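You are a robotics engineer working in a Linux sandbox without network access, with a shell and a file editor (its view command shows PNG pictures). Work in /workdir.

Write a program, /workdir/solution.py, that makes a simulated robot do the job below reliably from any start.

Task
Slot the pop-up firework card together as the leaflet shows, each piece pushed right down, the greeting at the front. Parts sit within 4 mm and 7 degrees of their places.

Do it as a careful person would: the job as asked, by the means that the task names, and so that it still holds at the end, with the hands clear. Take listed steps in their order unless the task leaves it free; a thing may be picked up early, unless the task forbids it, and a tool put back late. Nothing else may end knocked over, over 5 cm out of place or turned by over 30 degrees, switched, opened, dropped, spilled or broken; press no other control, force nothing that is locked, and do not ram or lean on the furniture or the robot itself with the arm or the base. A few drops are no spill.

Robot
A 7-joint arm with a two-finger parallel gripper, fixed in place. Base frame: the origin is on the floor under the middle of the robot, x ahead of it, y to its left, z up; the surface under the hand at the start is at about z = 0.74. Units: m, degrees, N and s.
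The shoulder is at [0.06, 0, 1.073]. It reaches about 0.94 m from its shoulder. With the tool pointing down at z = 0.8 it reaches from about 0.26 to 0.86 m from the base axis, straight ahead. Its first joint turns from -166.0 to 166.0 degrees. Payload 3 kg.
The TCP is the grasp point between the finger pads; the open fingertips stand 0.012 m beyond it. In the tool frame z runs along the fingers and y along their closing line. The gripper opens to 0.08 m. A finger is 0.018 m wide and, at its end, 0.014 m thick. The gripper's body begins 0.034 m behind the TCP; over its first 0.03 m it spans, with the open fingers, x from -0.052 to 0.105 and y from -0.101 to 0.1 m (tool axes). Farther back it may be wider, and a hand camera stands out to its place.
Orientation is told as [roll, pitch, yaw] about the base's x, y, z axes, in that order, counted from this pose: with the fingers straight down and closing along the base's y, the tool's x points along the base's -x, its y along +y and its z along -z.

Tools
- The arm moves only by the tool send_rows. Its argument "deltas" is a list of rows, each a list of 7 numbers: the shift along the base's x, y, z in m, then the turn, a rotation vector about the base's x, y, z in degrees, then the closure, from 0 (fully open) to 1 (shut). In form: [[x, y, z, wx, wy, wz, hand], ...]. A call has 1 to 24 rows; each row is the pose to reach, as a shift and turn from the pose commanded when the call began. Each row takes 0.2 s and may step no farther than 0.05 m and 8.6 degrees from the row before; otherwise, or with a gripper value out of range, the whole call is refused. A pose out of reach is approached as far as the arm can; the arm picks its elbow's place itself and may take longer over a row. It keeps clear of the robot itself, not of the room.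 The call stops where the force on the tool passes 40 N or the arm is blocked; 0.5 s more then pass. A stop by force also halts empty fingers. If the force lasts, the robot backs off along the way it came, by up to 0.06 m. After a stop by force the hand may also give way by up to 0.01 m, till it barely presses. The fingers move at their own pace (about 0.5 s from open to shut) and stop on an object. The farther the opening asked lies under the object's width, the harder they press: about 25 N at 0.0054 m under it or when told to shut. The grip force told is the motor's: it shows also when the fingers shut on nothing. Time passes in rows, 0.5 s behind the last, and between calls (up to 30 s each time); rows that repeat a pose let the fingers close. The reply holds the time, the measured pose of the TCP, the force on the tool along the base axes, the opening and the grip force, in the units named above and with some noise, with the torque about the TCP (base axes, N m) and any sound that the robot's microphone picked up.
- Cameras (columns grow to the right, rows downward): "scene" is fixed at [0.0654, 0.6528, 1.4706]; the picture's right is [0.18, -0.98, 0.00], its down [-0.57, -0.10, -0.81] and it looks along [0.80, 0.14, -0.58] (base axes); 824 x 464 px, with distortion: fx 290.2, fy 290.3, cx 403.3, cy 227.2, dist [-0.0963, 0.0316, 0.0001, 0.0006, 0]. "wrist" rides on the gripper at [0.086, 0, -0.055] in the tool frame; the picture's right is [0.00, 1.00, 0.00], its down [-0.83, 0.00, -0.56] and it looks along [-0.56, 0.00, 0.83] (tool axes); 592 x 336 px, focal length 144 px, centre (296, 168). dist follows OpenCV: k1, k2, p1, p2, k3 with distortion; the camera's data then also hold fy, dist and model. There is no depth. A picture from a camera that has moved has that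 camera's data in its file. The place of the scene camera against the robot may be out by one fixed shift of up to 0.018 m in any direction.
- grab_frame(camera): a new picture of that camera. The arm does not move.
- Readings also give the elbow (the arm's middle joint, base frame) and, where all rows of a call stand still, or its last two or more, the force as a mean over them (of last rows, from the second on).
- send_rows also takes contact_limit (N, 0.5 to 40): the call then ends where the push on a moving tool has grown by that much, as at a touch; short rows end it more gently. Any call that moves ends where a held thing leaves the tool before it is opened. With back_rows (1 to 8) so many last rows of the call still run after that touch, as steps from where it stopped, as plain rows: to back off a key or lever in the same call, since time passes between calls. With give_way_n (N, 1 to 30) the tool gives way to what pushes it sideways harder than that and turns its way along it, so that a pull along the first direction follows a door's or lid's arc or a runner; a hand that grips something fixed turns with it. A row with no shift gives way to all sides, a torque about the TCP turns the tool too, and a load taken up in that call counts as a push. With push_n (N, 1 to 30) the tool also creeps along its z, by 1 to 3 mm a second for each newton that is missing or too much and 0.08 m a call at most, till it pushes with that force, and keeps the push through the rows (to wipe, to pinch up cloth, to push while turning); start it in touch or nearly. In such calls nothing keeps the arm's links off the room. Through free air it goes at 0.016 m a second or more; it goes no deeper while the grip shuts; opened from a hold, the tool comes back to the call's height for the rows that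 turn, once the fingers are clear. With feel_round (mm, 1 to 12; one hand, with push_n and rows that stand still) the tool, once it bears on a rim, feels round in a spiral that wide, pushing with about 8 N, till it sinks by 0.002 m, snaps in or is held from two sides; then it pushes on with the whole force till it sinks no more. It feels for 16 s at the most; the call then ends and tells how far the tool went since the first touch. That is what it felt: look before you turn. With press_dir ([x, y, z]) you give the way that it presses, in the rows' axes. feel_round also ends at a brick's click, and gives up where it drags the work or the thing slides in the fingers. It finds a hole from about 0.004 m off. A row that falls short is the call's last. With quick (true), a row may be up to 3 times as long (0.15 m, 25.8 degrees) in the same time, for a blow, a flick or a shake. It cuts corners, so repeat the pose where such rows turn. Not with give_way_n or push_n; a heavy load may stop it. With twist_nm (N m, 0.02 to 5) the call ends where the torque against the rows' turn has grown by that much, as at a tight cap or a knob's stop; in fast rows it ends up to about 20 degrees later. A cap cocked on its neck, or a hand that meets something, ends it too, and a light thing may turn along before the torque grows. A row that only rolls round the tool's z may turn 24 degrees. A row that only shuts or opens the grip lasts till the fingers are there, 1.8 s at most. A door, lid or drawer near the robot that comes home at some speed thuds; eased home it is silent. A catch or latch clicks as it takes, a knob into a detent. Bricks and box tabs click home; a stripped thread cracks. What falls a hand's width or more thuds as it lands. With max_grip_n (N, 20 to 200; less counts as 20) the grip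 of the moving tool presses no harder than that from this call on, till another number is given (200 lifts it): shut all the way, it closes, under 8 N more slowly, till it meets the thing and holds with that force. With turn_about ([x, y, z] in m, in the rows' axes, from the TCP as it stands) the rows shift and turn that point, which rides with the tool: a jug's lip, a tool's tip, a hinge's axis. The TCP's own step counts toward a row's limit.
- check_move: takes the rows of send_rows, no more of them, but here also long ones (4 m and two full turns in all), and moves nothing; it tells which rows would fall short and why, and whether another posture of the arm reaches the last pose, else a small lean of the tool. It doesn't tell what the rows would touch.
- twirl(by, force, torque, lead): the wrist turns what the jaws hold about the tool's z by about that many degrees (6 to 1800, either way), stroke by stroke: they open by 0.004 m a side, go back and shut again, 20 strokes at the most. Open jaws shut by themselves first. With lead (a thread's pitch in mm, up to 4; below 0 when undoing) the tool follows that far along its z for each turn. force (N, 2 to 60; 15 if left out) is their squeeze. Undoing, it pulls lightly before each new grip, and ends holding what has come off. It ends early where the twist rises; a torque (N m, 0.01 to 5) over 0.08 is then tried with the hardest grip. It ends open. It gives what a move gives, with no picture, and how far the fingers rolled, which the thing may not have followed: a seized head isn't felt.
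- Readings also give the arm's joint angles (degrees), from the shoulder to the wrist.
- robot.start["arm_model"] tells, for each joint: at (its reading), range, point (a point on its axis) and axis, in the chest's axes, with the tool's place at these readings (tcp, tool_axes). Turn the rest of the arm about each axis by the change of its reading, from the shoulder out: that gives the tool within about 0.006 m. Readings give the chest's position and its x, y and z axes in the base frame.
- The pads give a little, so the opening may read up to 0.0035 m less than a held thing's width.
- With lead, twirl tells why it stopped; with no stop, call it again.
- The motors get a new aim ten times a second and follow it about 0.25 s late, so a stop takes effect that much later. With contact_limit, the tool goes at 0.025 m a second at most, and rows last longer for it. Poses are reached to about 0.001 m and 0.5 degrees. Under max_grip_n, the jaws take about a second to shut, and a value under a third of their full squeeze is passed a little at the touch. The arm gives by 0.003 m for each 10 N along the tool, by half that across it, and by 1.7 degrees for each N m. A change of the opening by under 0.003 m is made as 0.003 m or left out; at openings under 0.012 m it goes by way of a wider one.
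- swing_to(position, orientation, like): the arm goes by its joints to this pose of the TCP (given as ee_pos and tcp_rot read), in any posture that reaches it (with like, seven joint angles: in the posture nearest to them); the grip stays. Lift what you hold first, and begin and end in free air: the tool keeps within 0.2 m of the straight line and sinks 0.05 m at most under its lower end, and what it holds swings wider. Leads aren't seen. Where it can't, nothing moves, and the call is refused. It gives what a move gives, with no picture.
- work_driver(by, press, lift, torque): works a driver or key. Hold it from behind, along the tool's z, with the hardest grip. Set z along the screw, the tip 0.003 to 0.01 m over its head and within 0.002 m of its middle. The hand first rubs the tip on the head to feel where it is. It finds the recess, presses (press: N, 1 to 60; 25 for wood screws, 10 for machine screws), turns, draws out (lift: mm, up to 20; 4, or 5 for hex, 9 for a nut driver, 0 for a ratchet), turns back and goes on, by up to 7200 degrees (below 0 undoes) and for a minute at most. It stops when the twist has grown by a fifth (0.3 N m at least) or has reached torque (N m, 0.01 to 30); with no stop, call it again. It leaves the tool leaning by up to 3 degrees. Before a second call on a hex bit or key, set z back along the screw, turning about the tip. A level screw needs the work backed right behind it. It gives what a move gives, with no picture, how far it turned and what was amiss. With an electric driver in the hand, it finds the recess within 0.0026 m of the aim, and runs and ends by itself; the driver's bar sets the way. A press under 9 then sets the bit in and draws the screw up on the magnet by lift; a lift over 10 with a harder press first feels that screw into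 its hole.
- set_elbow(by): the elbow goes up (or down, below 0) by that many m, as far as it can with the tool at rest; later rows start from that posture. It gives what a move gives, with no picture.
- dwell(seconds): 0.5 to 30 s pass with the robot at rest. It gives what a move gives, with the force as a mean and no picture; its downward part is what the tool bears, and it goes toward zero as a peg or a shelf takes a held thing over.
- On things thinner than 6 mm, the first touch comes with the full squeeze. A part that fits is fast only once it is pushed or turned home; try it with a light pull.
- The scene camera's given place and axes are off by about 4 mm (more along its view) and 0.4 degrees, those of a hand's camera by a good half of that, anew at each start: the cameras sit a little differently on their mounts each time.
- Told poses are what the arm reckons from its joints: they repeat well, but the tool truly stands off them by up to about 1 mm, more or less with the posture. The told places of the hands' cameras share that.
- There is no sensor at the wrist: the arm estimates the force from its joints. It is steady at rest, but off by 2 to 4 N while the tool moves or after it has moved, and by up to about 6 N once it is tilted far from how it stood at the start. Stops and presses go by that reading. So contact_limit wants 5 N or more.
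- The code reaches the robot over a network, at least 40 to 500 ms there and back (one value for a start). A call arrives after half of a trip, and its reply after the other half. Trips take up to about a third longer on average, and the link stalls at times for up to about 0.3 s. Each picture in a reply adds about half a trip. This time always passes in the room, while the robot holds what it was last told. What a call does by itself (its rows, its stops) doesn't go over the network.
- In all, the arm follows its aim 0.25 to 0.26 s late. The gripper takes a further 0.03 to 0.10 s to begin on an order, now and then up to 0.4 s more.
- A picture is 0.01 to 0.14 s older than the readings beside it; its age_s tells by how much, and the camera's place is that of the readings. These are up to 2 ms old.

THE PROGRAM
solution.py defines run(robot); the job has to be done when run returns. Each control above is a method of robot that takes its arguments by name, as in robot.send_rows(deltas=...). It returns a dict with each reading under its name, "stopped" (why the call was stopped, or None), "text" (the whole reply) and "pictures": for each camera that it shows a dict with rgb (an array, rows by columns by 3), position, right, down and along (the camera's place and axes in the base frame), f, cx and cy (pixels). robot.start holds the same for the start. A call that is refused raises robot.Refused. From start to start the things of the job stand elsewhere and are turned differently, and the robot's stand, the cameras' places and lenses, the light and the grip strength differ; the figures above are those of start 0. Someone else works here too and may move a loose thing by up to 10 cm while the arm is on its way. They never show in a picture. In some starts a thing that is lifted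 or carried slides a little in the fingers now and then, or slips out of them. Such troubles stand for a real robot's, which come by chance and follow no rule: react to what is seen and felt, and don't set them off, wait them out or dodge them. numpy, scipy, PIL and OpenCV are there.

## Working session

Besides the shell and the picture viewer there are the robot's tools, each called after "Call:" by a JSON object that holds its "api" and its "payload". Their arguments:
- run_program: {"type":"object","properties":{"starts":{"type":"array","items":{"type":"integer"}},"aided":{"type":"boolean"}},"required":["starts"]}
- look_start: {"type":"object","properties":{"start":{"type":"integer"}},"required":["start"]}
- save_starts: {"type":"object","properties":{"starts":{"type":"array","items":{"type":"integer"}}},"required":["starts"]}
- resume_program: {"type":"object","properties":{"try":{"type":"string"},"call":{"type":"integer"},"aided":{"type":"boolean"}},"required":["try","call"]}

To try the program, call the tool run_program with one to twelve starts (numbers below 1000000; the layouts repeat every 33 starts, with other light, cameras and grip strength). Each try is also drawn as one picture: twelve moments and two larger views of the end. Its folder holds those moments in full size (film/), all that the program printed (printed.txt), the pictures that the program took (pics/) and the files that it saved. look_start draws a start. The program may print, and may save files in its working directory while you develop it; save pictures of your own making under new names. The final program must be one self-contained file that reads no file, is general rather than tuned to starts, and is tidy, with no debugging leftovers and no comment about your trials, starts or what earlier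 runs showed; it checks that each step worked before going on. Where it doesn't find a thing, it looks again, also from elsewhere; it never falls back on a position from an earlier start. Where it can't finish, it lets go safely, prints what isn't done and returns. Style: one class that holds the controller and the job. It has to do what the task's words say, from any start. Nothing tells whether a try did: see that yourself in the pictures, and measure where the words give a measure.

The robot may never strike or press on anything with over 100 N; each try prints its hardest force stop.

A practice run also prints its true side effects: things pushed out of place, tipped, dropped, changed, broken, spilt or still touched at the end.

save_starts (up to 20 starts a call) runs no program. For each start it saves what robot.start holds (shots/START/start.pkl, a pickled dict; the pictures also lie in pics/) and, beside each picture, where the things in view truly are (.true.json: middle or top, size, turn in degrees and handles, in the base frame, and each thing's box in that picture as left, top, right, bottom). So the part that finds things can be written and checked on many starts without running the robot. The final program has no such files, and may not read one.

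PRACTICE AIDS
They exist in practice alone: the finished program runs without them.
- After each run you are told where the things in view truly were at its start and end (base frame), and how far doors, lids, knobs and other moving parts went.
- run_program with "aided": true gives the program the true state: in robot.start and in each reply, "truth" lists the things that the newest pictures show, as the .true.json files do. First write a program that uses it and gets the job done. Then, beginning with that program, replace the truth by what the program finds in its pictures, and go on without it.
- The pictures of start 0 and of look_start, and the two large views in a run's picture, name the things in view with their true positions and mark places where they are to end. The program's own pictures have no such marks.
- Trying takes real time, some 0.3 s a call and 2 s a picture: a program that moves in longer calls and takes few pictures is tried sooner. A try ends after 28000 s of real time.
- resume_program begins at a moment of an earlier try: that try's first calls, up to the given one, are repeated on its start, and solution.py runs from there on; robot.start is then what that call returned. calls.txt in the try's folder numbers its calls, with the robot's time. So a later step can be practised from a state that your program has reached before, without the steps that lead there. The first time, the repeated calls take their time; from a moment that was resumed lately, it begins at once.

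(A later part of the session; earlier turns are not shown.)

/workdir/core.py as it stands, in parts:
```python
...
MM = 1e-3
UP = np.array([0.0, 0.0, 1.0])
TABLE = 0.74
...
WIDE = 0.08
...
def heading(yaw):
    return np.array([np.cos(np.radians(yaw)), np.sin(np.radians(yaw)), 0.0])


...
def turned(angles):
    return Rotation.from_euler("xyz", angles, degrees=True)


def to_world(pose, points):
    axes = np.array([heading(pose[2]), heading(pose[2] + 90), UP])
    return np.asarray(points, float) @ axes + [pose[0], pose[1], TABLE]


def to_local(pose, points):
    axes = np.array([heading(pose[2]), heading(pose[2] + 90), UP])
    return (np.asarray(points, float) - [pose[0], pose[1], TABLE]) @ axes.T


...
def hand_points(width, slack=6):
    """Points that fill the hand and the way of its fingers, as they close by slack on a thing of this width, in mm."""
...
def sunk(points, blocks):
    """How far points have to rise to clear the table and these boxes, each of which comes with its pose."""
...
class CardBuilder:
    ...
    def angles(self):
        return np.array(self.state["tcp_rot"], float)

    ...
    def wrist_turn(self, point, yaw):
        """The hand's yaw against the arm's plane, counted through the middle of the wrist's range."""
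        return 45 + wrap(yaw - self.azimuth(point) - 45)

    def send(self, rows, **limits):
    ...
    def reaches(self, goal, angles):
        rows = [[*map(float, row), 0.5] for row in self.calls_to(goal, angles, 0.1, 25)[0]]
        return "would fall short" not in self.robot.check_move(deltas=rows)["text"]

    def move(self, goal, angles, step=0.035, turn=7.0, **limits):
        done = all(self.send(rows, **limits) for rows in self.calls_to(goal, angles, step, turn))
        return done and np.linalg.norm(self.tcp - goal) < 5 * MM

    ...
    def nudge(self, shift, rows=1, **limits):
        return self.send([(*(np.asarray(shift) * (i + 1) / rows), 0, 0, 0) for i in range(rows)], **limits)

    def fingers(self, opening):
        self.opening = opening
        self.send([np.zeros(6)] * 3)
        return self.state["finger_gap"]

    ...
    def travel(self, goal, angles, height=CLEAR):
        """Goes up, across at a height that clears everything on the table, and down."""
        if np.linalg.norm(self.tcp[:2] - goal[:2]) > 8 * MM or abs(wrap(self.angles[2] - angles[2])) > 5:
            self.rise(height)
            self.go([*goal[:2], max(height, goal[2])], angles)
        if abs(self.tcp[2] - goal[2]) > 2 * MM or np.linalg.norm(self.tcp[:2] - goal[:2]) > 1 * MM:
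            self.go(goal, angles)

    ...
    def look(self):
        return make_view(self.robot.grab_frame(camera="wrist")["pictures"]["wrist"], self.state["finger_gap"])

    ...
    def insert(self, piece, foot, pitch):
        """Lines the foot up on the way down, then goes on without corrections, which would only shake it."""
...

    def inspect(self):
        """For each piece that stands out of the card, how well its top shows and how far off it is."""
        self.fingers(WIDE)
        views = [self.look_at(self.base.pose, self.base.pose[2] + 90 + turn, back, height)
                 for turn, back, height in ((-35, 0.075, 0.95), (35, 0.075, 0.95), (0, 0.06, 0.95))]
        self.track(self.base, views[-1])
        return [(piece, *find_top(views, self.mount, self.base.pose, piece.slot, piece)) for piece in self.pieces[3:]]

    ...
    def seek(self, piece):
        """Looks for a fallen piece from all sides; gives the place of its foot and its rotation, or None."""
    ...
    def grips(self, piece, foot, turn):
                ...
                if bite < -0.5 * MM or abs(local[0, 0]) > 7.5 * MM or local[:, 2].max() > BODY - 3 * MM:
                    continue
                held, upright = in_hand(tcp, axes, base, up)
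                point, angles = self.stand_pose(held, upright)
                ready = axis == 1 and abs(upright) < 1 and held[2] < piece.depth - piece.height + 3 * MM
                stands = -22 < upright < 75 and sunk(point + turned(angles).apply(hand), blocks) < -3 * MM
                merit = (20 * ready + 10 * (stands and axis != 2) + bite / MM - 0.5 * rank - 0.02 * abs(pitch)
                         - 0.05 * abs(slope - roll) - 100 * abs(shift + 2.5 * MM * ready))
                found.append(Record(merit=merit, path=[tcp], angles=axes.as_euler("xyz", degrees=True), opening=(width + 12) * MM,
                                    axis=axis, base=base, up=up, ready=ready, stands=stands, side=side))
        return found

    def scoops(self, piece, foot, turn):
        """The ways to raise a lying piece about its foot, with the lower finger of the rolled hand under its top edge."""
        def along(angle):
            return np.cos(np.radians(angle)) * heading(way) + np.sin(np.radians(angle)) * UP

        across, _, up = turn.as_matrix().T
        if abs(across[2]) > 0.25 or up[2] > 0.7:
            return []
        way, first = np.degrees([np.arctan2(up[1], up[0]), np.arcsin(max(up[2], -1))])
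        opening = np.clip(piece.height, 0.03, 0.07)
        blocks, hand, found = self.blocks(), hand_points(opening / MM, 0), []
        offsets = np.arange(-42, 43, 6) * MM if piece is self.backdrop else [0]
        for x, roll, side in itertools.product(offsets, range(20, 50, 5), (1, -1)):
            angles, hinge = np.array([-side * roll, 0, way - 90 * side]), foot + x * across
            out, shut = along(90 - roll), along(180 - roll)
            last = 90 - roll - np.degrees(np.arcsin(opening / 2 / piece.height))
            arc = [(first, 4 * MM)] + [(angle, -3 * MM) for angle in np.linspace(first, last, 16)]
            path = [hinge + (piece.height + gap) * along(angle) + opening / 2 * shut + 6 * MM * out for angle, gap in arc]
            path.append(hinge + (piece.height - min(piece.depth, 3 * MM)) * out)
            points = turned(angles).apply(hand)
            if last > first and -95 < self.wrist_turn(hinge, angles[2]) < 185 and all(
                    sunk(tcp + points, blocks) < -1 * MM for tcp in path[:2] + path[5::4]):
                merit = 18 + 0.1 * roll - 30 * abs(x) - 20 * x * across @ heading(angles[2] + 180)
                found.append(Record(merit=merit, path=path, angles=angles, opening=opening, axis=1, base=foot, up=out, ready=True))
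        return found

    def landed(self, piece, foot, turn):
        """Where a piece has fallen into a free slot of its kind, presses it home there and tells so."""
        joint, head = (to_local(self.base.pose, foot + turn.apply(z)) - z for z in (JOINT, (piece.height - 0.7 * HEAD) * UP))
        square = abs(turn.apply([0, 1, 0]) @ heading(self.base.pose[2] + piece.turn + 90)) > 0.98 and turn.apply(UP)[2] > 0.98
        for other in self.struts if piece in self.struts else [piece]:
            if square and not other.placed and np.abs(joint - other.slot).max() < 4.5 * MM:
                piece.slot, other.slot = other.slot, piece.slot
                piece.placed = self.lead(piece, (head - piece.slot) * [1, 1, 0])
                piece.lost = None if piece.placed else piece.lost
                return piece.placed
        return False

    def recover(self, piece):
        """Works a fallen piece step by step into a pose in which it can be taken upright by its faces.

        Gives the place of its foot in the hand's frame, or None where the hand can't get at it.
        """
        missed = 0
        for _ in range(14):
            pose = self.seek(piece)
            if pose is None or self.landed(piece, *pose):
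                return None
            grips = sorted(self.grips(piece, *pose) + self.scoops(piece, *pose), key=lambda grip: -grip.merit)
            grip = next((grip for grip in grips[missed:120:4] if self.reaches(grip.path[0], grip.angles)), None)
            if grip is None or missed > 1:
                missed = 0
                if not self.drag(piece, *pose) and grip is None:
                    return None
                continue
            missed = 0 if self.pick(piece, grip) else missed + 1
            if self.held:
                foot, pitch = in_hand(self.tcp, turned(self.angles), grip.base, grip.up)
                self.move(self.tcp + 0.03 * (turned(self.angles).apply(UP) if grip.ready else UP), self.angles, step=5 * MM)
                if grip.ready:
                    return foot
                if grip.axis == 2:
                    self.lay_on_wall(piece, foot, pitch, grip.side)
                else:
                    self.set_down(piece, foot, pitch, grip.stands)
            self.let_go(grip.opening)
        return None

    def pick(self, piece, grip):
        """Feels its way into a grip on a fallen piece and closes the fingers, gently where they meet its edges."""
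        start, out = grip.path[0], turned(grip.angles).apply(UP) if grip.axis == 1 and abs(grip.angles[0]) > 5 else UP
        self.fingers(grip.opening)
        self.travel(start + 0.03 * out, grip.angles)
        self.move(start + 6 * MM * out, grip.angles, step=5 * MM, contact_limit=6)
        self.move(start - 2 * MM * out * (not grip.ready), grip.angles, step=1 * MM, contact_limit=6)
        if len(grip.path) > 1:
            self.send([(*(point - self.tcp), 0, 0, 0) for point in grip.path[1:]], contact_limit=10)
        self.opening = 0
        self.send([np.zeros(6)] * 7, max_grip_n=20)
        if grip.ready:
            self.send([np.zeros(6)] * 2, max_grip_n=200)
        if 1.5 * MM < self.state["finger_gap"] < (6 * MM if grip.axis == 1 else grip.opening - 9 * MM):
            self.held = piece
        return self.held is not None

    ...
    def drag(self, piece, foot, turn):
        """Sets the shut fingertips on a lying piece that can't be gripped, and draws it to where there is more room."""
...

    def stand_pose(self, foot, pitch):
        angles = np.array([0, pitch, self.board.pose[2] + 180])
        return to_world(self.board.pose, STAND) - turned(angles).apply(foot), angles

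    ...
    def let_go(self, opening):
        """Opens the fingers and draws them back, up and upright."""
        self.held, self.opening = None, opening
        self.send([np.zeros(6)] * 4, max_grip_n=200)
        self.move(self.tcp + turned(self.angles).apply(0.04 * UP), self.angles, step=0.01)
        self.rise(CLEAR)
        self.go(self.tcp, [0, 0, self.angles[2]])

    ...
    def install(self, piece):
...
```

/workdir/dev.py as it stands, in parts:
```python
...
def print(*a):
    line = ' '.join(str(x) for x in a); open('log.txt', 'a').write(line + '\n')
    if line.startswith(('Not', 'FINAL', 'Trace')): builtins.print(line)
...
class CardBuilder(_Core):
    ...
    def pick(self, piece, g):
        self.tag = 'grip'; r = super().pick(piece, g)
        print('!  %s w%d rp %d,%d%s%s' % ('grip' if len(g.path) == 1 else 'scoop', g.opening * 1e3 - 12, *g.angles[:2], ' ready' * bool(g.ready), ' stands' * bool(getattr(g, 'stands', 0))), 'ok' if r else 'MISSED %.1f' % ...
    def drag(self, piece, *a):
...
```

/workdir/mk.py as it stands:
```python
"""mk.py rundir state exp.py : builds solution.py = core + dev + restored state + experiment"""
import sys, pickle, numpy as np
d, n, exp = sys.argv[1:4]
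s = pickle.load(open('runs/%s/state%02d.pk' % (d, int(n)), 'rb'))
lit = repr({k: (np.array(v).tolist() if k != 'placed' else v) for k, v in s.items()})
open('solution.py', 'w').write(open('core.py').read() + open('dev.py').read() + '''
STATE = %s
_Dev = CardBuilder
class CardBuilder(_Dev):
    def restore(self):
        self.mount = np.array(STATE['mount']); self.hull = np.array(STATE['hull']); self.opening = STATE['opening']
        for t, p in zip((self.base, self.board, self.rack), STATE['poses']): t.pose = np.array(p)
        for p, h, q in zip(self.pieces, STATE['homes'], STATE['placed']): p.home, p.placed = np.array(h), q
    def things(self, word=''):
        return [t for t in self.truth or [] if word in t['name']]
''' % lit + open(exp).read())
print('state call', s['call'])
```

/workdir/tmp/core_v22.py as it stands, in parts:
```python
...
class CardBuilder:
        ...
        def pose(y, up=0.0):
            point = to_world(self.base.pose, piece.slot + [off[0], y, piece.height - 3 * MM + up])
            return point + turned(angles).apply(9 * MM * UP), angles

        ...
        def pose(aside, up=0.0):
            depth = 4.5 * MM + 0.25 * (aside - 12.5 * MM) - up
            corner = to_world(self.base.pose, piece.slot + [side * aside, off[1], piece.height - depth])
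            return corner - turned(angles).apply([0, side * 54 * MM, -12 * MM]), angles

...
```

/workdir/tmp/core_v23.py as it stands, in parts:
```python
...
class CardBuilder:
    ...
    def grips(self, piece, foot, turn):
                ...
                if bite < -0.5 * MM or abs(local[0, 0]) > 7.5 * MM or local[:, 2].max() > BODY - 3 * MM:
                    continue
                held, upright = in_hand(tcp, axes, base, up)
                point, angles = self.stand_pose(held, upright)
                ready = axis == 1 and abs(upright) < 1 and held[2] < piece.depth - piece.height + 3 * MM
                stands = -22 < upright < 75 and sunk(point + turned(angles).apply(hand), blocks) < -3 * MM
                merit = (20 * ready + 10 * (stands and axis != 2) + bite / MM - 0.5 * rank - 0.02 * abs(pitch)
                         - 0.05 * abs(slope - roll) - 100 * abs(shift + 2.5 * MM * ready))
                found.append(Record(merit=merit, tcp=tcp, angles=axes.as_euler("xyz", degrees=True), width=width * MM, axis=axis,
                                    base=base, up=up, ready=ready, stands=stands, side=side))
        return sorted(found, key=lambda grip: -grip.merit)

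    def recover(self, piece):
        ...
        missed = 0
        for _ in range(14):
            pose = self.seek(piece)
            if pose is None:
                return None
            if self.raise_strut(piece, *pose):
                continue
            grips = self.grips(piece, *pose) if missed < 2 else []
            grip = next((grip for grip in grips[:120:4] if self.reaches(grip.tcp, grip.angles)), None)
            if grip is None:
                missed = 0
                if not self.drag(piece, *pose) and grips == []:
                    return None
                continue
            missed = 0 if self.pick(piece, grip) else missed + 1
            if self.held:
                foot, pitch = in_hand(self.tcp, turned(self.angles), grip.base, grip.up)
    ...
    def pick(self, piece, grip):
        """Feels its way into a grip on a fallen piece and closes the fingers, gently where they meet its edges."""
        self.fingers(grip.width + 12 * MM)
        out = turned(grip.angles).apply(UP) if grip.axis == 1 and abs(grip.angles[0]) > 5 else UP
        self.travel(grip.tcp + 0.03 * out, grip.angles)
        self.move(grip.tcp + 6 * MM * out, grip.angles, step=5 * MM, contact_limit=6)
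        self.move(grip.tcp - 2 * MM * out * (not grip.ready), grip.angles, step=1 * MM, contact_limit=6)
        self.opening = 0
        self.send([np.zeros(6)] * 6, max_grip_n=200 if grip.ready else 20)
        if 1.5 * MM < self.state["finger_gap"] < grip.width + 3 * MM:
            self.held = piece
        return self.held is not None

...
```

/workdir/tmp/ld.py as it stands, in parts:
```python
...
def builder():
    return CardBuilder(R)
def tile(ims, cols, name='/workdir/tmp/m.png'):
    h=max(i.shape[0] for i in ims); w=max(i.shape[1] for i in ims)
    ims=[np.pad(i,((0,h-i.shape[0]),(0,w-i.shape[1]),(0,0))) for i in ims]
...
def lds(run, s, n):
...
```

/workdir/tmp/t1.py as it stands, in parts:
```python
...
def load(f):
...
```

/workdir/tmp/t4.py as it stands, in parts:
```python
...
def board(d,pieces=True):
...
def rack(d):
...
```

Call:
{"api": "resume_program", "payload": {"try": "045_start24", "call": 485, "aided": true}}

```text
start 24: the program ran to its end; ended at 797 s after 108 calls; force stops 3, the hardest at 48 N; side effects: none; picture: runs/049_start24/film.png
truly, at the start (base frame, m): pop-up card base middle [0.566, 0.355, 0.765], turned 12.0 degrees; slotted card strut middle [0.737, 0.277, 0.763], turned 23.0 degrees; slotted card strut middle [0.761, 0.222, 0.763], turned 23.0 degrees; slotted card strut middle [0.784, 0.166, 0.763], turned 23.0 degrees; short firework cut-out middle [0.38, 0.519, 0.781], turned -42.0 degrees; short firework cut-out middle [0.429, 0.475, 0.781], turned -42.0 degrees; short firework cut-out middle [0.331, 0.563, 0.781], turned -42.0 degrees; medium firework cut-out middle [0.479, 0.531, 0.794], turned -42.0 degrees; medium firework cut-out middle [0.381, 0.619, 0.794], turned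 -42.0 degrees; medium firework cut-out middle [0.43, 0.575, 0.794], turned -42.0 degrees; tall firework cut-out middle [0.433, 0.677, 0.807], turned -42.0 degrees; tall firework cut-out middle [0.531, 0.588, 0.807], turned -42.0 degrees; tall firework cut-out middle [0.482, 0.632, 0.807], turned -42.0 degrees; night sky backdrop middle [0.874, 0.269, 0.818], turned -67.0 degrees; cut-out board middle [0.43, 0.575, 0.751], turned -42.0 degrees
truly, at the end (base frame, m): pop-up card base middle [0.546, 0.364, 0.765], turned -42.0 degrees; slotted card strut middle [0.516, 0.391, 0.776], turned 48.0 degrees; slotted card strut middle [0.546, 0.364, 0.776], turned 48.0 degrees; slotted card strut middle [0.576, 0.337, 0.776], turned 48.0 degrees; short firework cut-out middle [0.49, 0.362, 0.798], turned -42.0 degrees; short firework cut-out middle [0.52, 0.335, 0.798], turned -42.0 degrees; short firework cut-out middle [0.549, 0.308, 0.798], turned -42.0 degrees; medium firework cut-out middle [0.505, 0.38, 0.811], turned -42.0 degrees; medium firework cut-out middle [0.535, 0.352, 0.811], turned -42.0 degrees; medium firework cut-out middle [0.567, 0.327, 0.811], turned -42.0 degrees; tall firework cut-out middle [0.522, 0.398, 0.824], turned -42.0 degrees; tall firework cut-out middle [0.552, 0.37, 0.824], turned -42.0 degrees; tall firework cut-out middle [0.582, 0.344, 0.824], turned -42.0 degrees; night sky backdrop middle [0.756, 0.251, 0.764], turned -65.0 degrees; strut board middle [0.712, 0.213, 0.751], turned -68.0 degrees
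```

```bash
cd /workdir && grep -E '^!|STOP|Trace|Error' runs/049_start24/log.txt | cut -c1-170
```

```text
! 35 0 2 1 0 z -0.5 y [ 1. 10. 24.] tilt 90 want 72
! 35 2.5 5 0 1 z 0.4 y [-0. 15. 24.] tilt 90 want 65
   STOP stopped in row 3: the force on the tool changed by as much as was aske [0.703 0.186 0.799] [-6.1, -1.0, 4.3]
   STOP stopped in row 2: the force on the tool passed its limit at 45 N (the  [0.715 0.19  0.8  ] [-7.6, -1.6, 8.2]
! 35 2.5 5 1 1 z 11.9 y [-16.  32.  24.] tilt 90 want 65
   STOP stopped in row 4: the force on the tool changed by as much as was aske [0.704 0.185 0.796] [-3.0, -0.8, 2.5]
   STOP stopped in row 2: the force on the tool passed its limit at 48 N (the  [0.713 0.189 0.795] [-1.5, 0.7, 0.8]
! 30 4 5 1 0 z 12.2 y [-17.  28.  24.] tilt 90 want 65
   STOP stopped in row 4: the force on the tool changed by as much as was aske [0.701 0.184 0.793] [-0.7, 0.7, 1.2]
   STOP stopped in row 3: the force on the tool passed its limit at 41 N (the  [0.711 0.185 0.792] [-1.1, 1.4, 0.4]
! 25 4 5 1 0 z 11.6 y [-19.  20.  24.] tilt 90 want 65
! 30 4 2 1 0 z -0.0 y [-20.  26.  24.] tilt 90 want 72
! 30 0 5 1 0 z 0.3 y [-21.  36.  24.] tilt 90 want 65
! 30 4 10 1 0 z 0.3 y [-20.  42.  24.] tilt 90 want 65
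```

```bash
cd /workdir && python3 - <<'EOF'
s = open('core.py').read()
def rep(a, b):
    global s
    assert s.count(a) == 1, (s.count(a), a)
    s = s.replace(a, b)
rep("opening = np.clip(piece.height, 0.03, 0.07)", "opening = np.clip(piece.height, 0.03, WIDE)")
rep("for x, roll, side in itertools.product(offsets, range(20, 50, 5), (1, -1)):", "for x, roll, side in itertools.product(offsets, np.arange(max(42 - 0.8 * first, 20), 56, 2.5), (1, -1)):")
rep("arc = [(first, 4 * MM)] + [(angle, -3 * MM) for angle in np.linspace(first, last, 16)]", "arc = [(first, 6 * MM)] + [(first + t ** 2 * (last - first), -2 * MM) for t in np.linspace(0, 1, 22)]")
rep("sunk(tcp + points, blocks) < -1 * MM for tcp in path[:2] + path[5::4]):", "sunk(tcp + points, blocks) < 0 for tcp in path[:2] + path[9::4]):")
rep("merit = 18 + 0.1 * roll - 30 * abs(x)", "merit = 10 + 0.3 * roll - 30 * abs(x)")
open('core.py', 'w').write(s)
EOF
cat > tmp/e14.py <<'EOF'
    def build(self):
        self.restore()
        self.rack.pose = np.array([0.719, 0.212, -67.0])
        self.backdrop.lost = np.array([0.74, 0.25, 0.9]); self.install(self.backdrop); print('! placed', self.backdrop.placed); self.inspect()
EOF
cat > tmp/s11.py <<'EOF'
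import sys; sys.path.insert(0,'tmp')
from ld import *
import pickle
b = builder(); s = pickle.load(open('runs/045_start24/state12.pk','rb'))
b.base.pose, b.board.pose, b.rack.pose = s['poses']; b.rack.pose = np.array([0.719, 0.212, -67.0])
for p, q in zip(b.pieces, s['placed']): p.placed = q
b.backdrop.lost = np.zeros(3)
for y in (70, 80, 85, 90, 100):
    foot = to_world(b.rack.pose, np.array([0, y, 24.5]) * MM); turn = turned((90, 0, b.rack.pose[2]))
    g = sorted(b.scoops(b.backdrop, foot, turn), key=lambda g: -g.merit)
    print(y, [(x.angles.round(), (to_local(b.rack.pose, x.path[0]) * 1e3).round()) for x in g[:2]])
EOF
python3 tmp/s11.py
```

```text
70 [(array([ -52.,    0., -247.]), array([-24., -54.,  60.])), (array([ 52.,   0., -67.]), array([ 24., -54.,  60.]))]
80 [(array([ -47.,    0., -247.]), array([-24., -41.,  58.])), (array([ 47.,   0., -67.]), array([ 24., -41.,  58.]))]
85 [(array([ -42.,    0., -247.]), array([-24., -33.,  56.])), (array([ 42.,   0., -67.]), array([ 24., -33.,  56.]))]
90 []
100 []
```

```bash
cd /workdir && sed -i 's/        for _ in range(14):/        for _ in range(14):/' core.py && python3 mk.py 045_start24 12 tmp/e14.py && sed -i 's/        for _ in range(14):/        for _ in range(3):/' solution.py
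```

```text
state call 457
```

Call:
{"api": "resume_program", "payload": {"try": "045_start24", "call": 485, "aided": true}}

```text
start 24: the program ran to its end; ended at 724 s after 48 calls; force stops 0; side effects: none; picture: runs/050_start24/film.png
truly, at the start (base frame, m): pop-up card base middle [0.566, 0.355, 0.765], turned 12.0 degrees; slotted card strut middle [0.737, 0.277, 0.763], turned 23.0 degrees; slotted card strut middle [0.761, 0.222, 0.763], turned 23.0 degrees; slotted card strut middle [0.784, 0.166, 0.763], turned 23.0 degrees; short firework cut-out middle [0.38, 0.519, 0.781], turned -42.0 degrees; short firework cut-out middle [0.429, 0.475, 0.781], turned -42.0 degrees; short firework cut-out middle [0.331, 0.563, 0.781], turned -42.0 degrees; medium firework cut-out middle [0.479, 0.531, 0.794], turned -42.0 degrees; medium firework cut-out middle [0.381, 0.619, 0.794], turned -42.0 degrees; medium firework cut-out middle [0.43, 0.575, 0.794], turned -42.0 degrees; tall firework cut-out middle [0.433, 0.677, 0.807], turned -42.0 degrees; tall firework cut-out middle [0.531, 0.588, 0.807], turned -42.0 degrees; tall firework cut-out middle [0.482, 0.632, 0.807], turned -42.0 degrees; night sky backdrop middle [0.874, 0.269, 0.818], turned -67.0 degrees; cut-out board middle [0.43, 0.575, 0.751], turned -42.0 degrees
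truly, at the end (base frame, m): pop-up card base middle [0.546, 0.364, 0.765], turned -42.0 degrees; slotted card strut middle [0.516, 0.391, 0.776], turned 48.0 degrees; slotted card strut middle [0.546, 0.364, 0.776], turned 48.0 degrees; slotted card strut middle [0.576, 0.337, 0.776], turned 48.0 degrees; short firework cut-out middle [0.49, 0.362, 0.798], turned -42.0 degrees; short firework cut-out middle [0.52, 0.335, 0.798], turned -42.0 degrees; short firework cut-out middle [0.549, 0.308, 0.798], turned -42.0 degrees; medium firework cut-out middle [0.505, 0.38, 0.811], turned -42.0 degrees; medium firework cut-out middle [0.535, 0.352, 0.811], turned -42.0 degrees; medium firework cut-out middle [0.567, 0.327, 0.811], turned -42.0 degrees; tall firework cut-out middle [0.522, 0.398, 0.824], turned -42.0 degrees; tall firework cut-out middle [0.552, 0.37, 0.824], turned -42.0 degrees; tall firework cut-out middle [0.582, 0.344, 0.824], turned -42.0 degrees; night sky backdrop middle [0.736, 0.219, 0.764], turned -66.0 degrees; strut board middle [0.719, 0.212, 0.751], turned -67.0 degrees; cut-out board middle [0.429, 0.575, 0.751], turned -42.0 degrees
FINAL -40,1/0 0,1/0 40,2/0 | -0,+1/0 +0,+2/0 -0,+1/0 -1,-1/5 -0,-2/5 +0,+1/0 -1,-3/5 +0,-3/5 +0,-2/5
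```

```bash
cd /workdir && grep -vE 'loose' runs/050_start24/log.txt | cut -c1-170 | head -40
```

```text
! seek v3 c11 0.45 [235.  15.  24.] yaw -24 roll 0 tilt 90 err [-1.  1.  0.] 90
!  scoop w68 rp -41,0 ready MISSED 0.2
! seek v7 c36 0.58 [238.  21.  24.] yaw -23 roll 0 tilt 90 err [-1. -0.  0.] 90
!  drag False [0. 0. 0.]
! placed False
  track v010 base True 0.81 [ 0.62 -0.51 -0.03] (array([-1. , -1.1]), -0.4)
HEADS 0.47(-0.6,+2.8) 0.47(+1.2,+1.9) 0.47(+1.0,+1.2) 0.70(-0.7,-5.8) 0.63(-0.8,-5.9) 0.59(+0.2,-0.3) 0.72(-0.5,-9.5) 0.89(+0.1,-9.1) 0.78(+0.0,-9.9) -0.00(-0.9,-8.3)
FINAL -40,1/0 0,1/0 40,2/0 | -0,+1/0 +0,+2/0 -0,+1/0 -1,-1/5 -0,-2/5 +0,+1/0 -1,-3/5 +0,-3/5 +0,-2/5 
cpu 10.604959574
```

```bash
cd /workdir && python3 - <<'EOF'
s = open('core.py').read()
def rep(a, b):
    global s
    assert s.count(a) == 1, (s.count(a), a)
    s = s.replace(a, b)
rep("for x, roll, side in itertools.product(offsets, np.arange(max(42 - 0.8 * first, 20), 56, 2.5), (1, -1)):",
    "for x, roll, side, bite in itertools.product(offsets, np.arange(47 - 0.7 * max(first, 0), 56, 2.5), (1, -1), (6 * MM, 10 * MM)):")
rep("+ opening / 2 * shut + 6 * MM * out for angle, gap in arc]", "+ opening / 2 * shut + (12 * MM - bite) * out for angle, gap in arc]")
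rep("merit = 10 + 0.3 * roll - 30 * abs(x)", "merit = 8 + 0.3 * roll + 300 * bite - 30 * abs(x)")
rep('''                if not self.drag(piece, *pose) and grip is None:
''', '''                if not (self.shove if piece is self.backdrop else self.drag)(piece, *pose) and grip is None:
''')
rep('''    def stand_pose(self, foot, pitch):
''', '''    def shove(self, piece, foot, turn):
        """Pushes a sheet that lies flat on something toward its foot, with two fingertips, until its top edge tips up."""
        blocks, contour = self.blocks(), foot + turn.apply(piece.contour[:, 0])
        across, _, up = turn.as_matrix().T
        middle = piece.lost + np.linspace(-0.5, 0.5, 25)[:, None] * piece.width * across
        borne = [length for length in np.arange(0, 0.16, 2 * MM) if sunk(middle - length * up, blocks) > -4 * MM]
        shift = -(max(borne, default=0) + 8 * MM) * up
        if abs(up[2]) > 0.1 or foot[2] < TABLE + 8 * MM or sunk(contour + shift, blocks) > 2 * MM:
            return False
        for x, opening, turn_by in itertools.product(np.array([0, 6, -6, 12, -12]) * MM, (46, 34, 60, 22), (0, 180)):
            angles = (0, 0, np.degrees(np.arctan2(up[1], up[0])) + turn_by)
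            tcp, hand = foot + (piece.height + 16 * MM) * up + x * across + 6 * MM * UP, turned(angles).apply(hand_points(opening, 0))
            free = all(sunk(tcp + t * (shift - 7 * MM * up) + hand, blocks) < 0 for t in np.linspace(0, 1, 9))
            if free and -90 < self.wrist_turn(tcp, angles[2]) < 180 and self.reaches(tcp + shift, angles):
                self.fingers(opening * MM)
                self.travel(tcp + 0.03 * UP, angles)
                if self.move(tcp, angles, step=2 * MM, contact_limit=6):
                    self.move(tcp + shift - 7 * MM * up, angles, step=4 * MM, contact_limit=6)
                    self.nudge(0.02 * up, 4)
                    piece.lost = piece.lost + shift
                self.let_go(20 * MM)
                return True
        return False

    def stand_pose(self, foot, pitch):
''')
open('core.py', 'w').write(s)
d = open('dev.py').read()
d = d.replace("    def inspect(self):", '''    def shove(self, piece, *a):
        self.tag = 'shove'; c = piece.lost; r = super().shove(piece, *a); print('!  shove', r, ((to_local(self.rack.pose, piece.lost) - to_local(self.rack.pose, c)) * 1e3).round()); return r
    def inspect(self):''')
open('dev.py', 'w').write(d)
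EOF
python3 mk.py 045_start24 12 tmp/e14.py && sed -i 's/        for _ in range(14):/        for _ in range(5):/' solution.py
```

```text
state call 457
```

Call:
{"api": "resume_program", "payload": {"try": "045_start24", "call": 485, "aided": true}}

```text
start 24: the program ran to its end; ended at 891 s after 113 calls; force stops 0; side effects: none; picture: runs/051_start24/film.png
truly, at the start (base frame, m): pop-up card base middle [0.566, 0.355, 0.765], turned 12.0 degrees; slotted card strut middle [0.737, 0.277, 0.763], turned 23.0 degrees; slotted card strut middle [0.761, 0.222, 0.763], turned 23.0 degrees; slotted card strut middle [0.784, 0.166, 0.763], turned 23.0 degrees; short firework cut-out middle [0.38, 0.519, 0.781], turned -42.0 degrees; short firework cut-out middle [0.429, 0.475, 0.781], turned -42.0 degrees; short firework cut-out middle [0.331, 0.563, 0.781], turned -42.0 degrees; medium firework cut-out middle [0.479, 0.531, 0.794], turned -42.0 degrees; medium firework cut-out middle [0.381, 0.619, 0.794], turned -42.0 degrees; medium firework cut-out middle [0.43, 0.575, 0.794], turned -42.0 degrees; tall firework cut-out middle [0.433, 0.677, 0.807], turned -42.0 degrees; tall firework cut-out middle [0.531, 0.588, 0.807], turned -42.0 degrees; tall firework cut-out middle [0.482, 0.632, 0.807], turned -42.0 degrees; night sky backdrop middle [0.874, 0.269, 0.818], turned -67.0 degrees; cut-out board middle [0.43, 0.575, 0.751], turned -42.0 degrees
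truly, at the end (base frame, m): pop-up card base middle [0.546, 0.364, 0.765], turned -42.0 degrees; slotted card strut middle [0.516, 0.391, 0.776], turned 48.0 degrees; slotted card strut middle [0.546, 0.364, 0.776], turned 48.0 degrees; slotted card strut middle [0.576, 0.337, 0.776], turned 48.0 degrees; short firework cut-out middle [0.49, 0.362, 0.798], turned -42.0 degrees; short firework cut-out middle [0.52, 0.335, 0.798], turned -42.0 degrees; short firework cut-out middle [0.549, 0.308, 0.798], turned -42.0 degrees; medium firework cut-out middle [0.505, 0.38, 0.811], turned -42.0 degrees; medium firework cut-out middle [0.535, 0.352, 0.811], turned -42.0 degrees; medium firework cut-out middle [0.567, 0.327, 0.811], turned -42.0 degrees; tall firework cut-out middle [0.522, 0.398, 0.824], turned -42.0 degrees; tall firework cut-out middle [0.552, 0.37, 0.824], turned -42.0 degrees; tall firework cut-out middle [0.582, 0.344, 0.824], turned -42.0 degrees; night sky backdrop middle [0.832, 0.258, 0.758], turned -70.0 degrees; strut board middle [0.719, 0.212, 0.751], turned -67.0 degrees; cut-out board middle [0.429, 0.575, 0.751], turned -42.0 degrees
FINAL -40,2/0 0,2/0 41,2/0 | +0,+2/0 +0,+2/0 +0,+1/0 -1,-1/5 +0,-1/5 +1,+2/0 -0,-2/5 +1,-3/5 +0,-2/5
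```

```bash
cd /workdir && grep -vE 'loose' runs/051_start24/log.txt | cut -c1-170 | head -40
```

```text
! seek v3 c11 0.51 [235.  14.  24.] yaw -24 roll 0 tilt 89 err [-2.  1.  0.] 90
!  scoop w68 rp -46,0 ready MISSED 0.2
! seek v7 c34 0.58 [238.  20.  24.] yaw -25 roll 0 tilt 89 err [-1.  0.  0.] 90
!  shove True [ 0. 84.  0.]
! seek v11 c55 0.55 [275.  93.  24.] yaw -25 roll 0 tilt 72 err [-1. -1.  1.] 72
!  scoop w68 rp -47,0 ready MISSED 0.0
! seek v15 c78 0.53 [279. 104.  20.] yaw -25 roll 0 tilt 75 err [-1. -1.  0.] 75
!  scoop w68 rp -41,0 ready MISSED 1.0
! seek v19 c101 0.53 [283. 115.  18.] yaw -27 roll 0 tilt 77 err [-1. -1.  0.] 77
!  shove False [0. 0. 0.]
! placed False
  track v022 base True 0.83 [ 0.17 -0.69  0.02] (array([-1.4, -1.3]), -0.3)
HEADS 0.50(-1.1,+3.7) 0.48(+1.5,+2.6) 0.47(+1.0,+1.9) 0.70(-0.0,-5.6) 0.63(-1.0,-5.4) 0.59(+0.4,+0.4) 0.70(-0.6,-9.1) 0.88(+0.1,-8.9) 0.78(+0.3,-9.5) -0.00(-0.3,-8.7)
FINAL -40,2/0 0,2/0 41,2/0 | +0,+2/0 +0,+2/0 +0,+1/0 -1,-1/5 +0,-1/5 +1,+2/0 -0,-2/5 +1,-3/5 +0,-2/5 
cpu 39.829151655
```

```bash
cd /workdir && cat > tmp/e15.py <<'EOF'
    def show(self, word):
        self.look(); t = self.things('backdrop')
        print('!', word, (to_local(self.rack.pose, self.tcp) * 1e3).round(1), self.state['wrist_force'], *[((to_local(self.rack.pose, x['centre']) * 1e3).round(), x['tilt']) for x in t])
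    def build(self):
        self.restore()
        self.rack.pose = np.array([0.719, 0.212, -67.0])
        piece = self.backdrop; piece.lost = np.array([0.81, 0.25, 0.9])
        foot, turn = self.seek(piece)
        print('! foot', to_local(self.rack.pose, foot) * 1e3, 'top', to_local(self.rack.pose, foot + turn.apply(0.138 * UP)) * 1e3)
        grips = sorted(self.scoops(piece, foot, turn), key=lambda g: -g.merit); grip = grips[0]
        start, out = grip.path[0], turned(grip.angles).apply(UP)
        self.fingers(grip.opening)
        self.travel(start + 0.03 * out, grip.angles)
        self.move(start + 6 * MM * out, grip.angles, step=5 * MM, contact_limit=6)
        self.move(start, grip.angles, step=1 * MM, contact_limit=6)
        print('! aim', (to_local(self.rack.pose, start) * 1e3).round(1), grip.angles)
        self.show('start')
        for a, b in ((1, 3), (3, 10), (10, 16), (16, 23), (23, 24)):
            self.send([(*(point - self.tcp), 0, 0, 0) for point in grip.path[a:b]], contact_limit=10); self.show(b)
        for o in (0.06, 0.04, 0.02, 0):
            self.opening = o; self.send([np.zeros(6)] * 3, max_grip_n=20); self.show(self.state['finger_gap'])
EOF
python3 mk.py 045_start24 12 tmp/e15.py; sed -n '536,542p' runs/051_start24/calls.txt
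```

```text
state call 457
536 740.1 s grab_frame
537 743.2 s send_rows
538 743.4 s grab_frame
539 746.6 s send_rows
540 746.8 s grab_frame
541 760.4 s check_move
542 762.1 s send_rows
```

Call:
{"api": "resume_program", "payload": {"try": "051_start24", "call": 536, "aided": true}}

```text
start 24: the program ran to its end; ended at 805 s after 38 calls; force stops 0; side effects: none; picture: runs/052_start24/film.png
truly, at the start (base frame, m): pop-up card base middle [0.566, 0.355, 0.765], turned 12.0 degrees; slotted card strut middle [0.737, 0.277, 0.763], turned 23.0 degrees; slotted card strut middle [0.761, 0.222, 0.763], turned 23.0 degrees; slotted card strut middle [0.784, 0.166, 0.763], turned 23.0 degrees; short firework cut-out middle [0.38, 0.519, 0.781], turned -42.0 degrees; short firework cut-out middle [0.429, 0.475, 0.781], turned -42.0 degrees; short firework cut-out middle [0.331, 0.563, 0.781], turned -42.0 degrees; medium firework cut-out middle [0.479, 0.531, 0.794], turned -42.0 degrees; medium firework cut-out middle [0.381, 0.619, 0.794], turned -42.0 degrees; medium firework cut-out middle [0.43, 0.575, 0.794], turned -42.0 degrees; tall firework cut-out middle [0.433, 0.677, 0.807], turned -42.0 degrees; tall firework cut-out middle [0.531, 0.588, 0.807], turned -42.0 degrees; tall firework cut-out middle [0.482, 0.632, 0.807], turned -42.0 degrees; night sky backdrop middle [0.874, 0.269, 0.818], turned -67.0 degrees; cut-out board middle [0.43, 0.575, 0.751], turned -42.0 degrees
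truly, at the end (base frame, m): pop-up card base middle [0.546, 0.364, 0.765], turned -42.0 degrees; slotted card strut middle [0.516, 0.391, 0.776], turned 48.0 degrees; slotted card strut middle [0.546, 0.364, 0.776], turned 48.0 degrees; slotted card strut middle [0.576, 0.337, 0.776], turned 48.0 degrees; short firework cut-out middle [0.49, 0.362, 0.798], turned -42.0 degrees; short firework cut-out middle [0.52, 0.335, 0.798], turned -42.0 degrees; short firework cut-out middle [0.549, 0.308, 0.798], turned -42.0 degrees; medium firework cut-out middle [0.505, 0.38, 0.811], turned -42.0 degrees; medium firework cut-out middle [0.535, 0.352, 0.811], turned -42.0 degrees; medium firework cut-out middle [0.567, 0.327, 0.811], turned -42.0 degrees; tall firework cut-out middle [0.522, 0.398, 0.824], turned -42.0 degrees; tall firework cut-out middle [0.552, 0.37, 0.824], turned -42.0 degrees; tall firework cut-out middle [0.582, 0.344, 0.824], turned -42.0 degrees; night sky backdrop middle [0.823, 0.253, 0.76], turned -67.0 degrees; strut board middle [0.719, 0.212, 0.751], turned -67.0 degrees; pop-up card leaflet middle [0.851, 0.6, 0.873], turned -46.0 degrees
```

```bash
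cd /workdir && grep -E '^!|STOP|Trace|Error' runs/052_start24/log.txt | cut -c1-170; python3 - <<'EOF'
import sys; sys.path.insert(0,'tmp')
from ld import *
tile([cv2.resize(lds(52,24,n)[0]['rgb'][130:300,170:420],None,fx=1.5,fy=1.5) for n in (4,5,6,8,9,10,11,12,13)],3)
EOF
```

```text
! seek v3 c10 0.55 [275.  93.  23.] yaw -25 roll 0 tilt 73 err [-1. -1.  0.] 72
! foot [  2.427 164.667   2.989] top [ 2.178 32.6   43.019]
! aim [ 2.2 53.6 74.5] [ -45.196    0.    -247.633]
! start [ 2.2 53.5 74.4] [-1.2, 0.1, -2.0] (array([  2., 100.,  23.]), 72)
! 3 [ 2.  61.3 72.2] [-1.5, 0.3, -0.6] (array([  1., 103.,  22.]), 72)
! 10 [ 1.8 62.7 76.6] [-1.5, -0.1, -0.2] (array([  2., 105.,  24.]), 71)
! 16 [ 3.  65.  83.5] [-2.3, -0.3, -1.0] (array([  2., 107.,  27.]), 68)
! 23 [ 2.2 70.8 95.6] [-1.3, 0.8, -2.1] (array([  1., 113.,  32.]), 63)
! 24 [ 1.6 69.6 98.3] [-2.5, 0.5, -2.0] (array([  2., 113.,  20.]), 75)
! 0.06 [ 1.6 69.6 98.4] [-2.8, 0.7, -2.1] (array([  2., 113.,  20.]), 75)
! 0.0404 [ 1.7 69.5 98.4] [-3.0, 0.7, -2.1] (array([  2., 113.,  20.]), 75)
! 0.0204 [ 1.6 69.6 98.4] [-2.9, 0.8, -2.3] (array([  2., 113.,  20.]), 75)
! 0.0 [ 1.6 69.6 98.3] [-2.9, 0.8, -2.2] (array([  2., 113.,  20.]), 75)
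```

View /workdir/tmp/m.png

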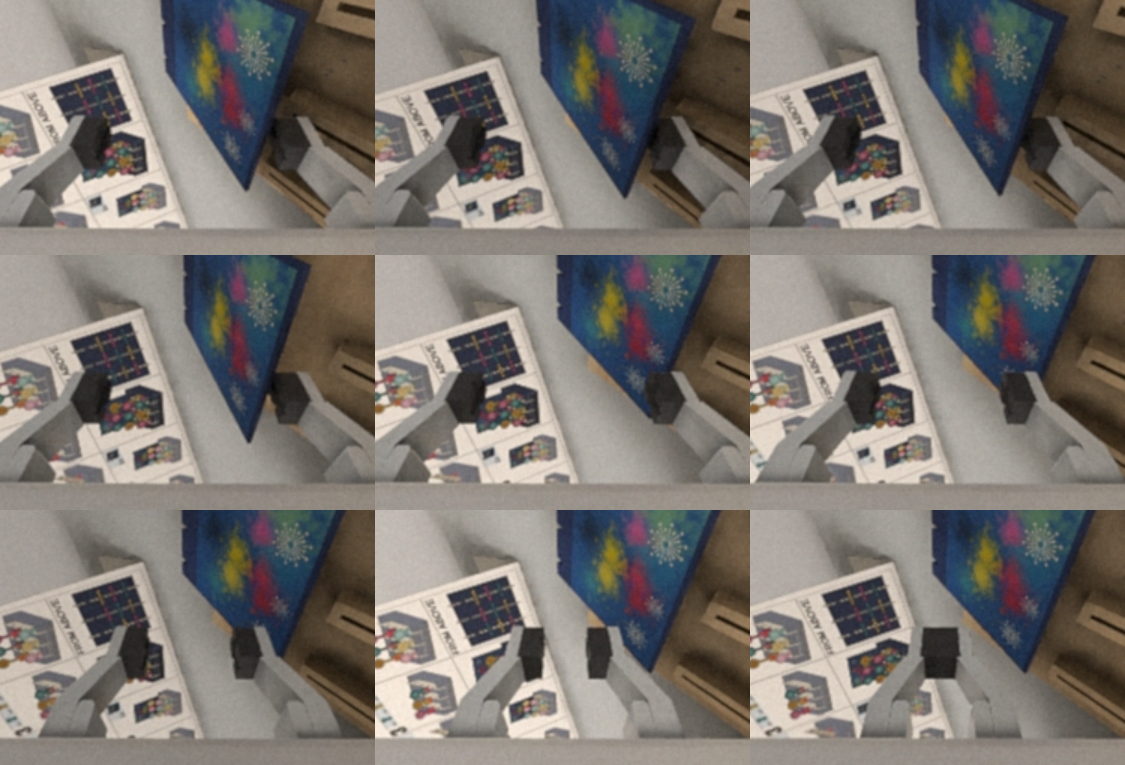

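```bash
cd /workdir && python3 - <<'EOF'
s = open('core.py').read()
def rep(a, b):
    global s
    assert s.count(a) == 1, (s.count(a), a)
    s = s.replace(a, b)
def between(a, b, new):
    global s
    i = s.index(a); j = s.index(b, i)
    s = s[:i] + new + s[j:]
between("    def scoops(self", "    def landed(", '''    def scoops(self, piece, foot, turn):
        """The grips with a rolled hand on a lying piece's free top edge, which the lower finger lifts as it closes."""
        def along(angle):
            return np.cos(np.radians(angle)) * heading(way) + np.sin(np.radians(angle)) * UP

        across, _, up = turn.as_matrix().T
        way, slope = np.degrees([np.arctan2(up[1], up[0]), np.arcsin(np.clip(up[2], -1, 1))])
        opening = min(1.3 * piece.height, WIDE)
        blocks, hand, found = self.blocks(), hand_points(opening / MM, 0), []
        offsets = np.arange(-24, 25, 6) * MM if piece is self.backdrop else [0]
        for x, roll, side, bite in itertools.product(offsets, np.arange(25, 56, 2.5), (1, -1), np.array([14, 11, 8]) * MM):
            askew = 90 - roll - slope - np.degrees(opening / 2 / piece.height)
            angles, out = np.array([-side * roll, 0, way - 90 * side]), along(90 - roll)
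            tcp = foot + x * across + piece.height * up + (opening / 2 - 4 * MM) * along(180 - roll) + (12 * MM - bite) * out
            if (abs(across[2]) < 0.25 and -10 < askew < 22 and -95 < self.wrist_turn(tcp, angles[2]) < 185
                    and sunk(tcp + turned(angles).apply(hand), blocks) < 0):
                merit = 17 - 0.2 * abs(askew) + 0.4 * bite / MM - 30 * abs(x) + 20 * x * across @ heading(angles[2])
                base = tcp - x * across - (piece.height + 12 * MM - bite) * out
                found.append(Record(merit=merit, tcp=tcp, angles=angles, opening=opening, axis=1, base=base, up=out, ready=True))
        return found

''')
rep("found.append(Record(merit=merit, path=[tcp], angles", "found.append(Record(merit=merit, tcp=tcp, angles")
rep("self.reaches(grip.path[0], grip.angles)", "self.reaches(grip.tcp, grip.angles)")
between("        start, out = grip.path[0]", "        if 1.5 * MM < self.state[\"finger_gap\"] < (6", '''        out = turned(grip.angles).apply(UP) if grip.axis == 1 and abs(grip.angles[0]) > 5 else UP
        self.fingers(grip.opening)
        self.travel(grip.tcp + 0.03 * out, grip.angles)
        self.move(grip.tcp + 6 * MM * out, grip.angles, step=5 * MM, contact_limit=6)
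        self.move(grip.tcp - 2 * MM * out * (not grip.ready), grip.angles, step=1 * MM, contact_limit=6)
        self.opening = 0
        self.send([np.zeros(6)] * 6, max_grip_n=200 if grip.ready else 20)
''')
open('core.py', 'w').write(s)
d = open('dev.py').read()
d = d.replace("'grip' if len(g.path) == 1 else 'scoop'", "'grip' if hasattr(g, 'side') else 'scoop'")
open('dev.py', 'w').write(d)
EOF
sed -i 's/np.array(\[0.74, 0.25, 0.9\])/np.array([0.81, 0.25, 0.9])/' tmp/e14.py; python3 mk.py 045_start24 12 tmp/e14.py && sed -i 's/        for _ in range(14):/        for _ in range(3):/' solution.py
```

```text
state call 457
```

Call:
{"api": "resume_program", "payload": {"try": "051_start24", "call": 536, "aided": true}}

```text
start 24: the program ran to its end; ended at 823 s after 44 calls; force stops 0; side effects: none; picture: runs/053_start24/film.png
truly, at the start (base frame, m): pop-up card base middle [0.566, 0.355, 0.765], turned 12.0 degrees; slotted card strut middle [0.737, 0.277, 0.763], turned 23.0 degrees; slotted card strut middle [0.761, 0.222, 0.763], turned 23.0 degrees; slotted card strut middle [0.784, 0.166, 0.763], turned 23.0 degrees; short firework cut-out middle [0.38, 0.519, 0.781], turned -42.0 degrees; short firework cut-out middle [0.429, 0.475, 0.781], turned -42.0 degrees; short firework cut-out middle [0.331, 0.563, 0.781], turned -42.0 degrees; medium firework cut-out middle [0.479, 0.531, 0.794], turned -42.0 degrees; medium firework cut-out middle [0.381, 0.619, 0.794], turned -42.0 degrees; medium firework cut-out middle [0.43, 0.575, 0.794], turned -42.0 degrees; tall firework cut-out middle [0.433, 0.677, 0.807], turned -42.0 degrees; tall firework cut-out middle [0.531, 0.588, 0.807], turned -42.0 degrees; tall firework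 cut-out middle [0.482, 0.632, 0.807], turned -42.0 degrees; night sky backdrop middle [0.874, 0.269, 0.818], turned -67.0 degrees; cut-out board middle [0.43, 0.575, 0.751], turned -42.0 degrees
truly, at the end (base frame, m): pop-up card base middle [0.546, 0.364, 0.765], turned -42.0 degrees; slotted card strut middle [0.516, 0.391, 0.776], turned 48.0 degrees; slotted card strut middle [0.546, 0.364, 0.776], turned 48.0 degrees; slotted card strut middle [0.576, 0.337, 0.776], turned 48.0 degrees; short firework cut-out middle [0.49, 0.362, 0.798], turned -42.0 degrees; short firework cut-out middle [0.52, 0.335, 0.798], turned -42.0 degrees; short firework cut-out middle [0.549, 0.308, 0.798], turned -42.0 degrees; medium firework cut-out middle [0.505, 0.38, 0.811], turned -42.0 degrees; medium firework cut-out middle [0.535, 0.352, 0.811], turned -42.0 degrees; medium firework cut-out middle [0.567, 0.327, 0.811], turned -42.0 degrees; tall firework cut-out middle [0.522, 0.398, 0.824], turned -42.0 degrees; tall firework cut-out middle [0.552, 0.37, 0.824], turned -42.0 degrees; tall firework cut-out middle [0.582, 0.344, 0.824], turned -42.0 degrees; night sky backdrop middle [0.851, 0.262, 0.755], turned -68.0 degrees; strut board middle [0.719, 0.212, 0.751], turned -67.0 degrees; cut-out board middle [0.429, 0.575, 0.751], turned -42.0 degrees
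FINAL -40,1/0 0,2/0 40,2/0 | -0,+2/0 +0,+2/0 -0,+1/0 -1,-1/5 -0,-2/5 +0,+1/0 -1,-2/5 +0,-3/5 +0,-2/5
```

```bash
cd /workdir && grep -vE 'loose' runs/053_start24/log.txt | cut -c1-170 | head -40
```

```text
! seek v3 c9 0.56 [275.  93.  23.] yaw -25 roll 0 tilt 73 err [-1. -1. -0.] 72
!  scoop w68 rp -37,0 ready MISSED 0.0
! seek v7 c32 0.51 [294. 131.  13.] yaw -25 roll 0 tilt 80 err [-1.  0. -2.] 79
!  shove False [0. 0. 0.]
! placed False
  track v010 base True 0.77 [ 0.48 -0.73  0.02] (array([-1.1, -1.3]), -0.3)
HEADS 0.48(-1.9,+3.0) 0.45(+0.5,+1.6) 0.48(-0.3,+0.9) 0.69(-0.3,-5.7) 0.61(-1.0,-5.5) 0.58(+0.3,+0.5) 0.75(-0.7,-8.9) 0.89(-0.1,-9.0) 0.78(+0.2,-9.5) -0.00(-0.8,-8.6)
FINAL -40,1/0 0,2/0 40,2/0 | -0,+2/0 +0,+2/0 -0,+1/0 -1,-1/5 -0,-2/5 +0,+1/0 -1,-2/5 +0,-3/5 +0,-2/5 
cpu 11.21351195
```

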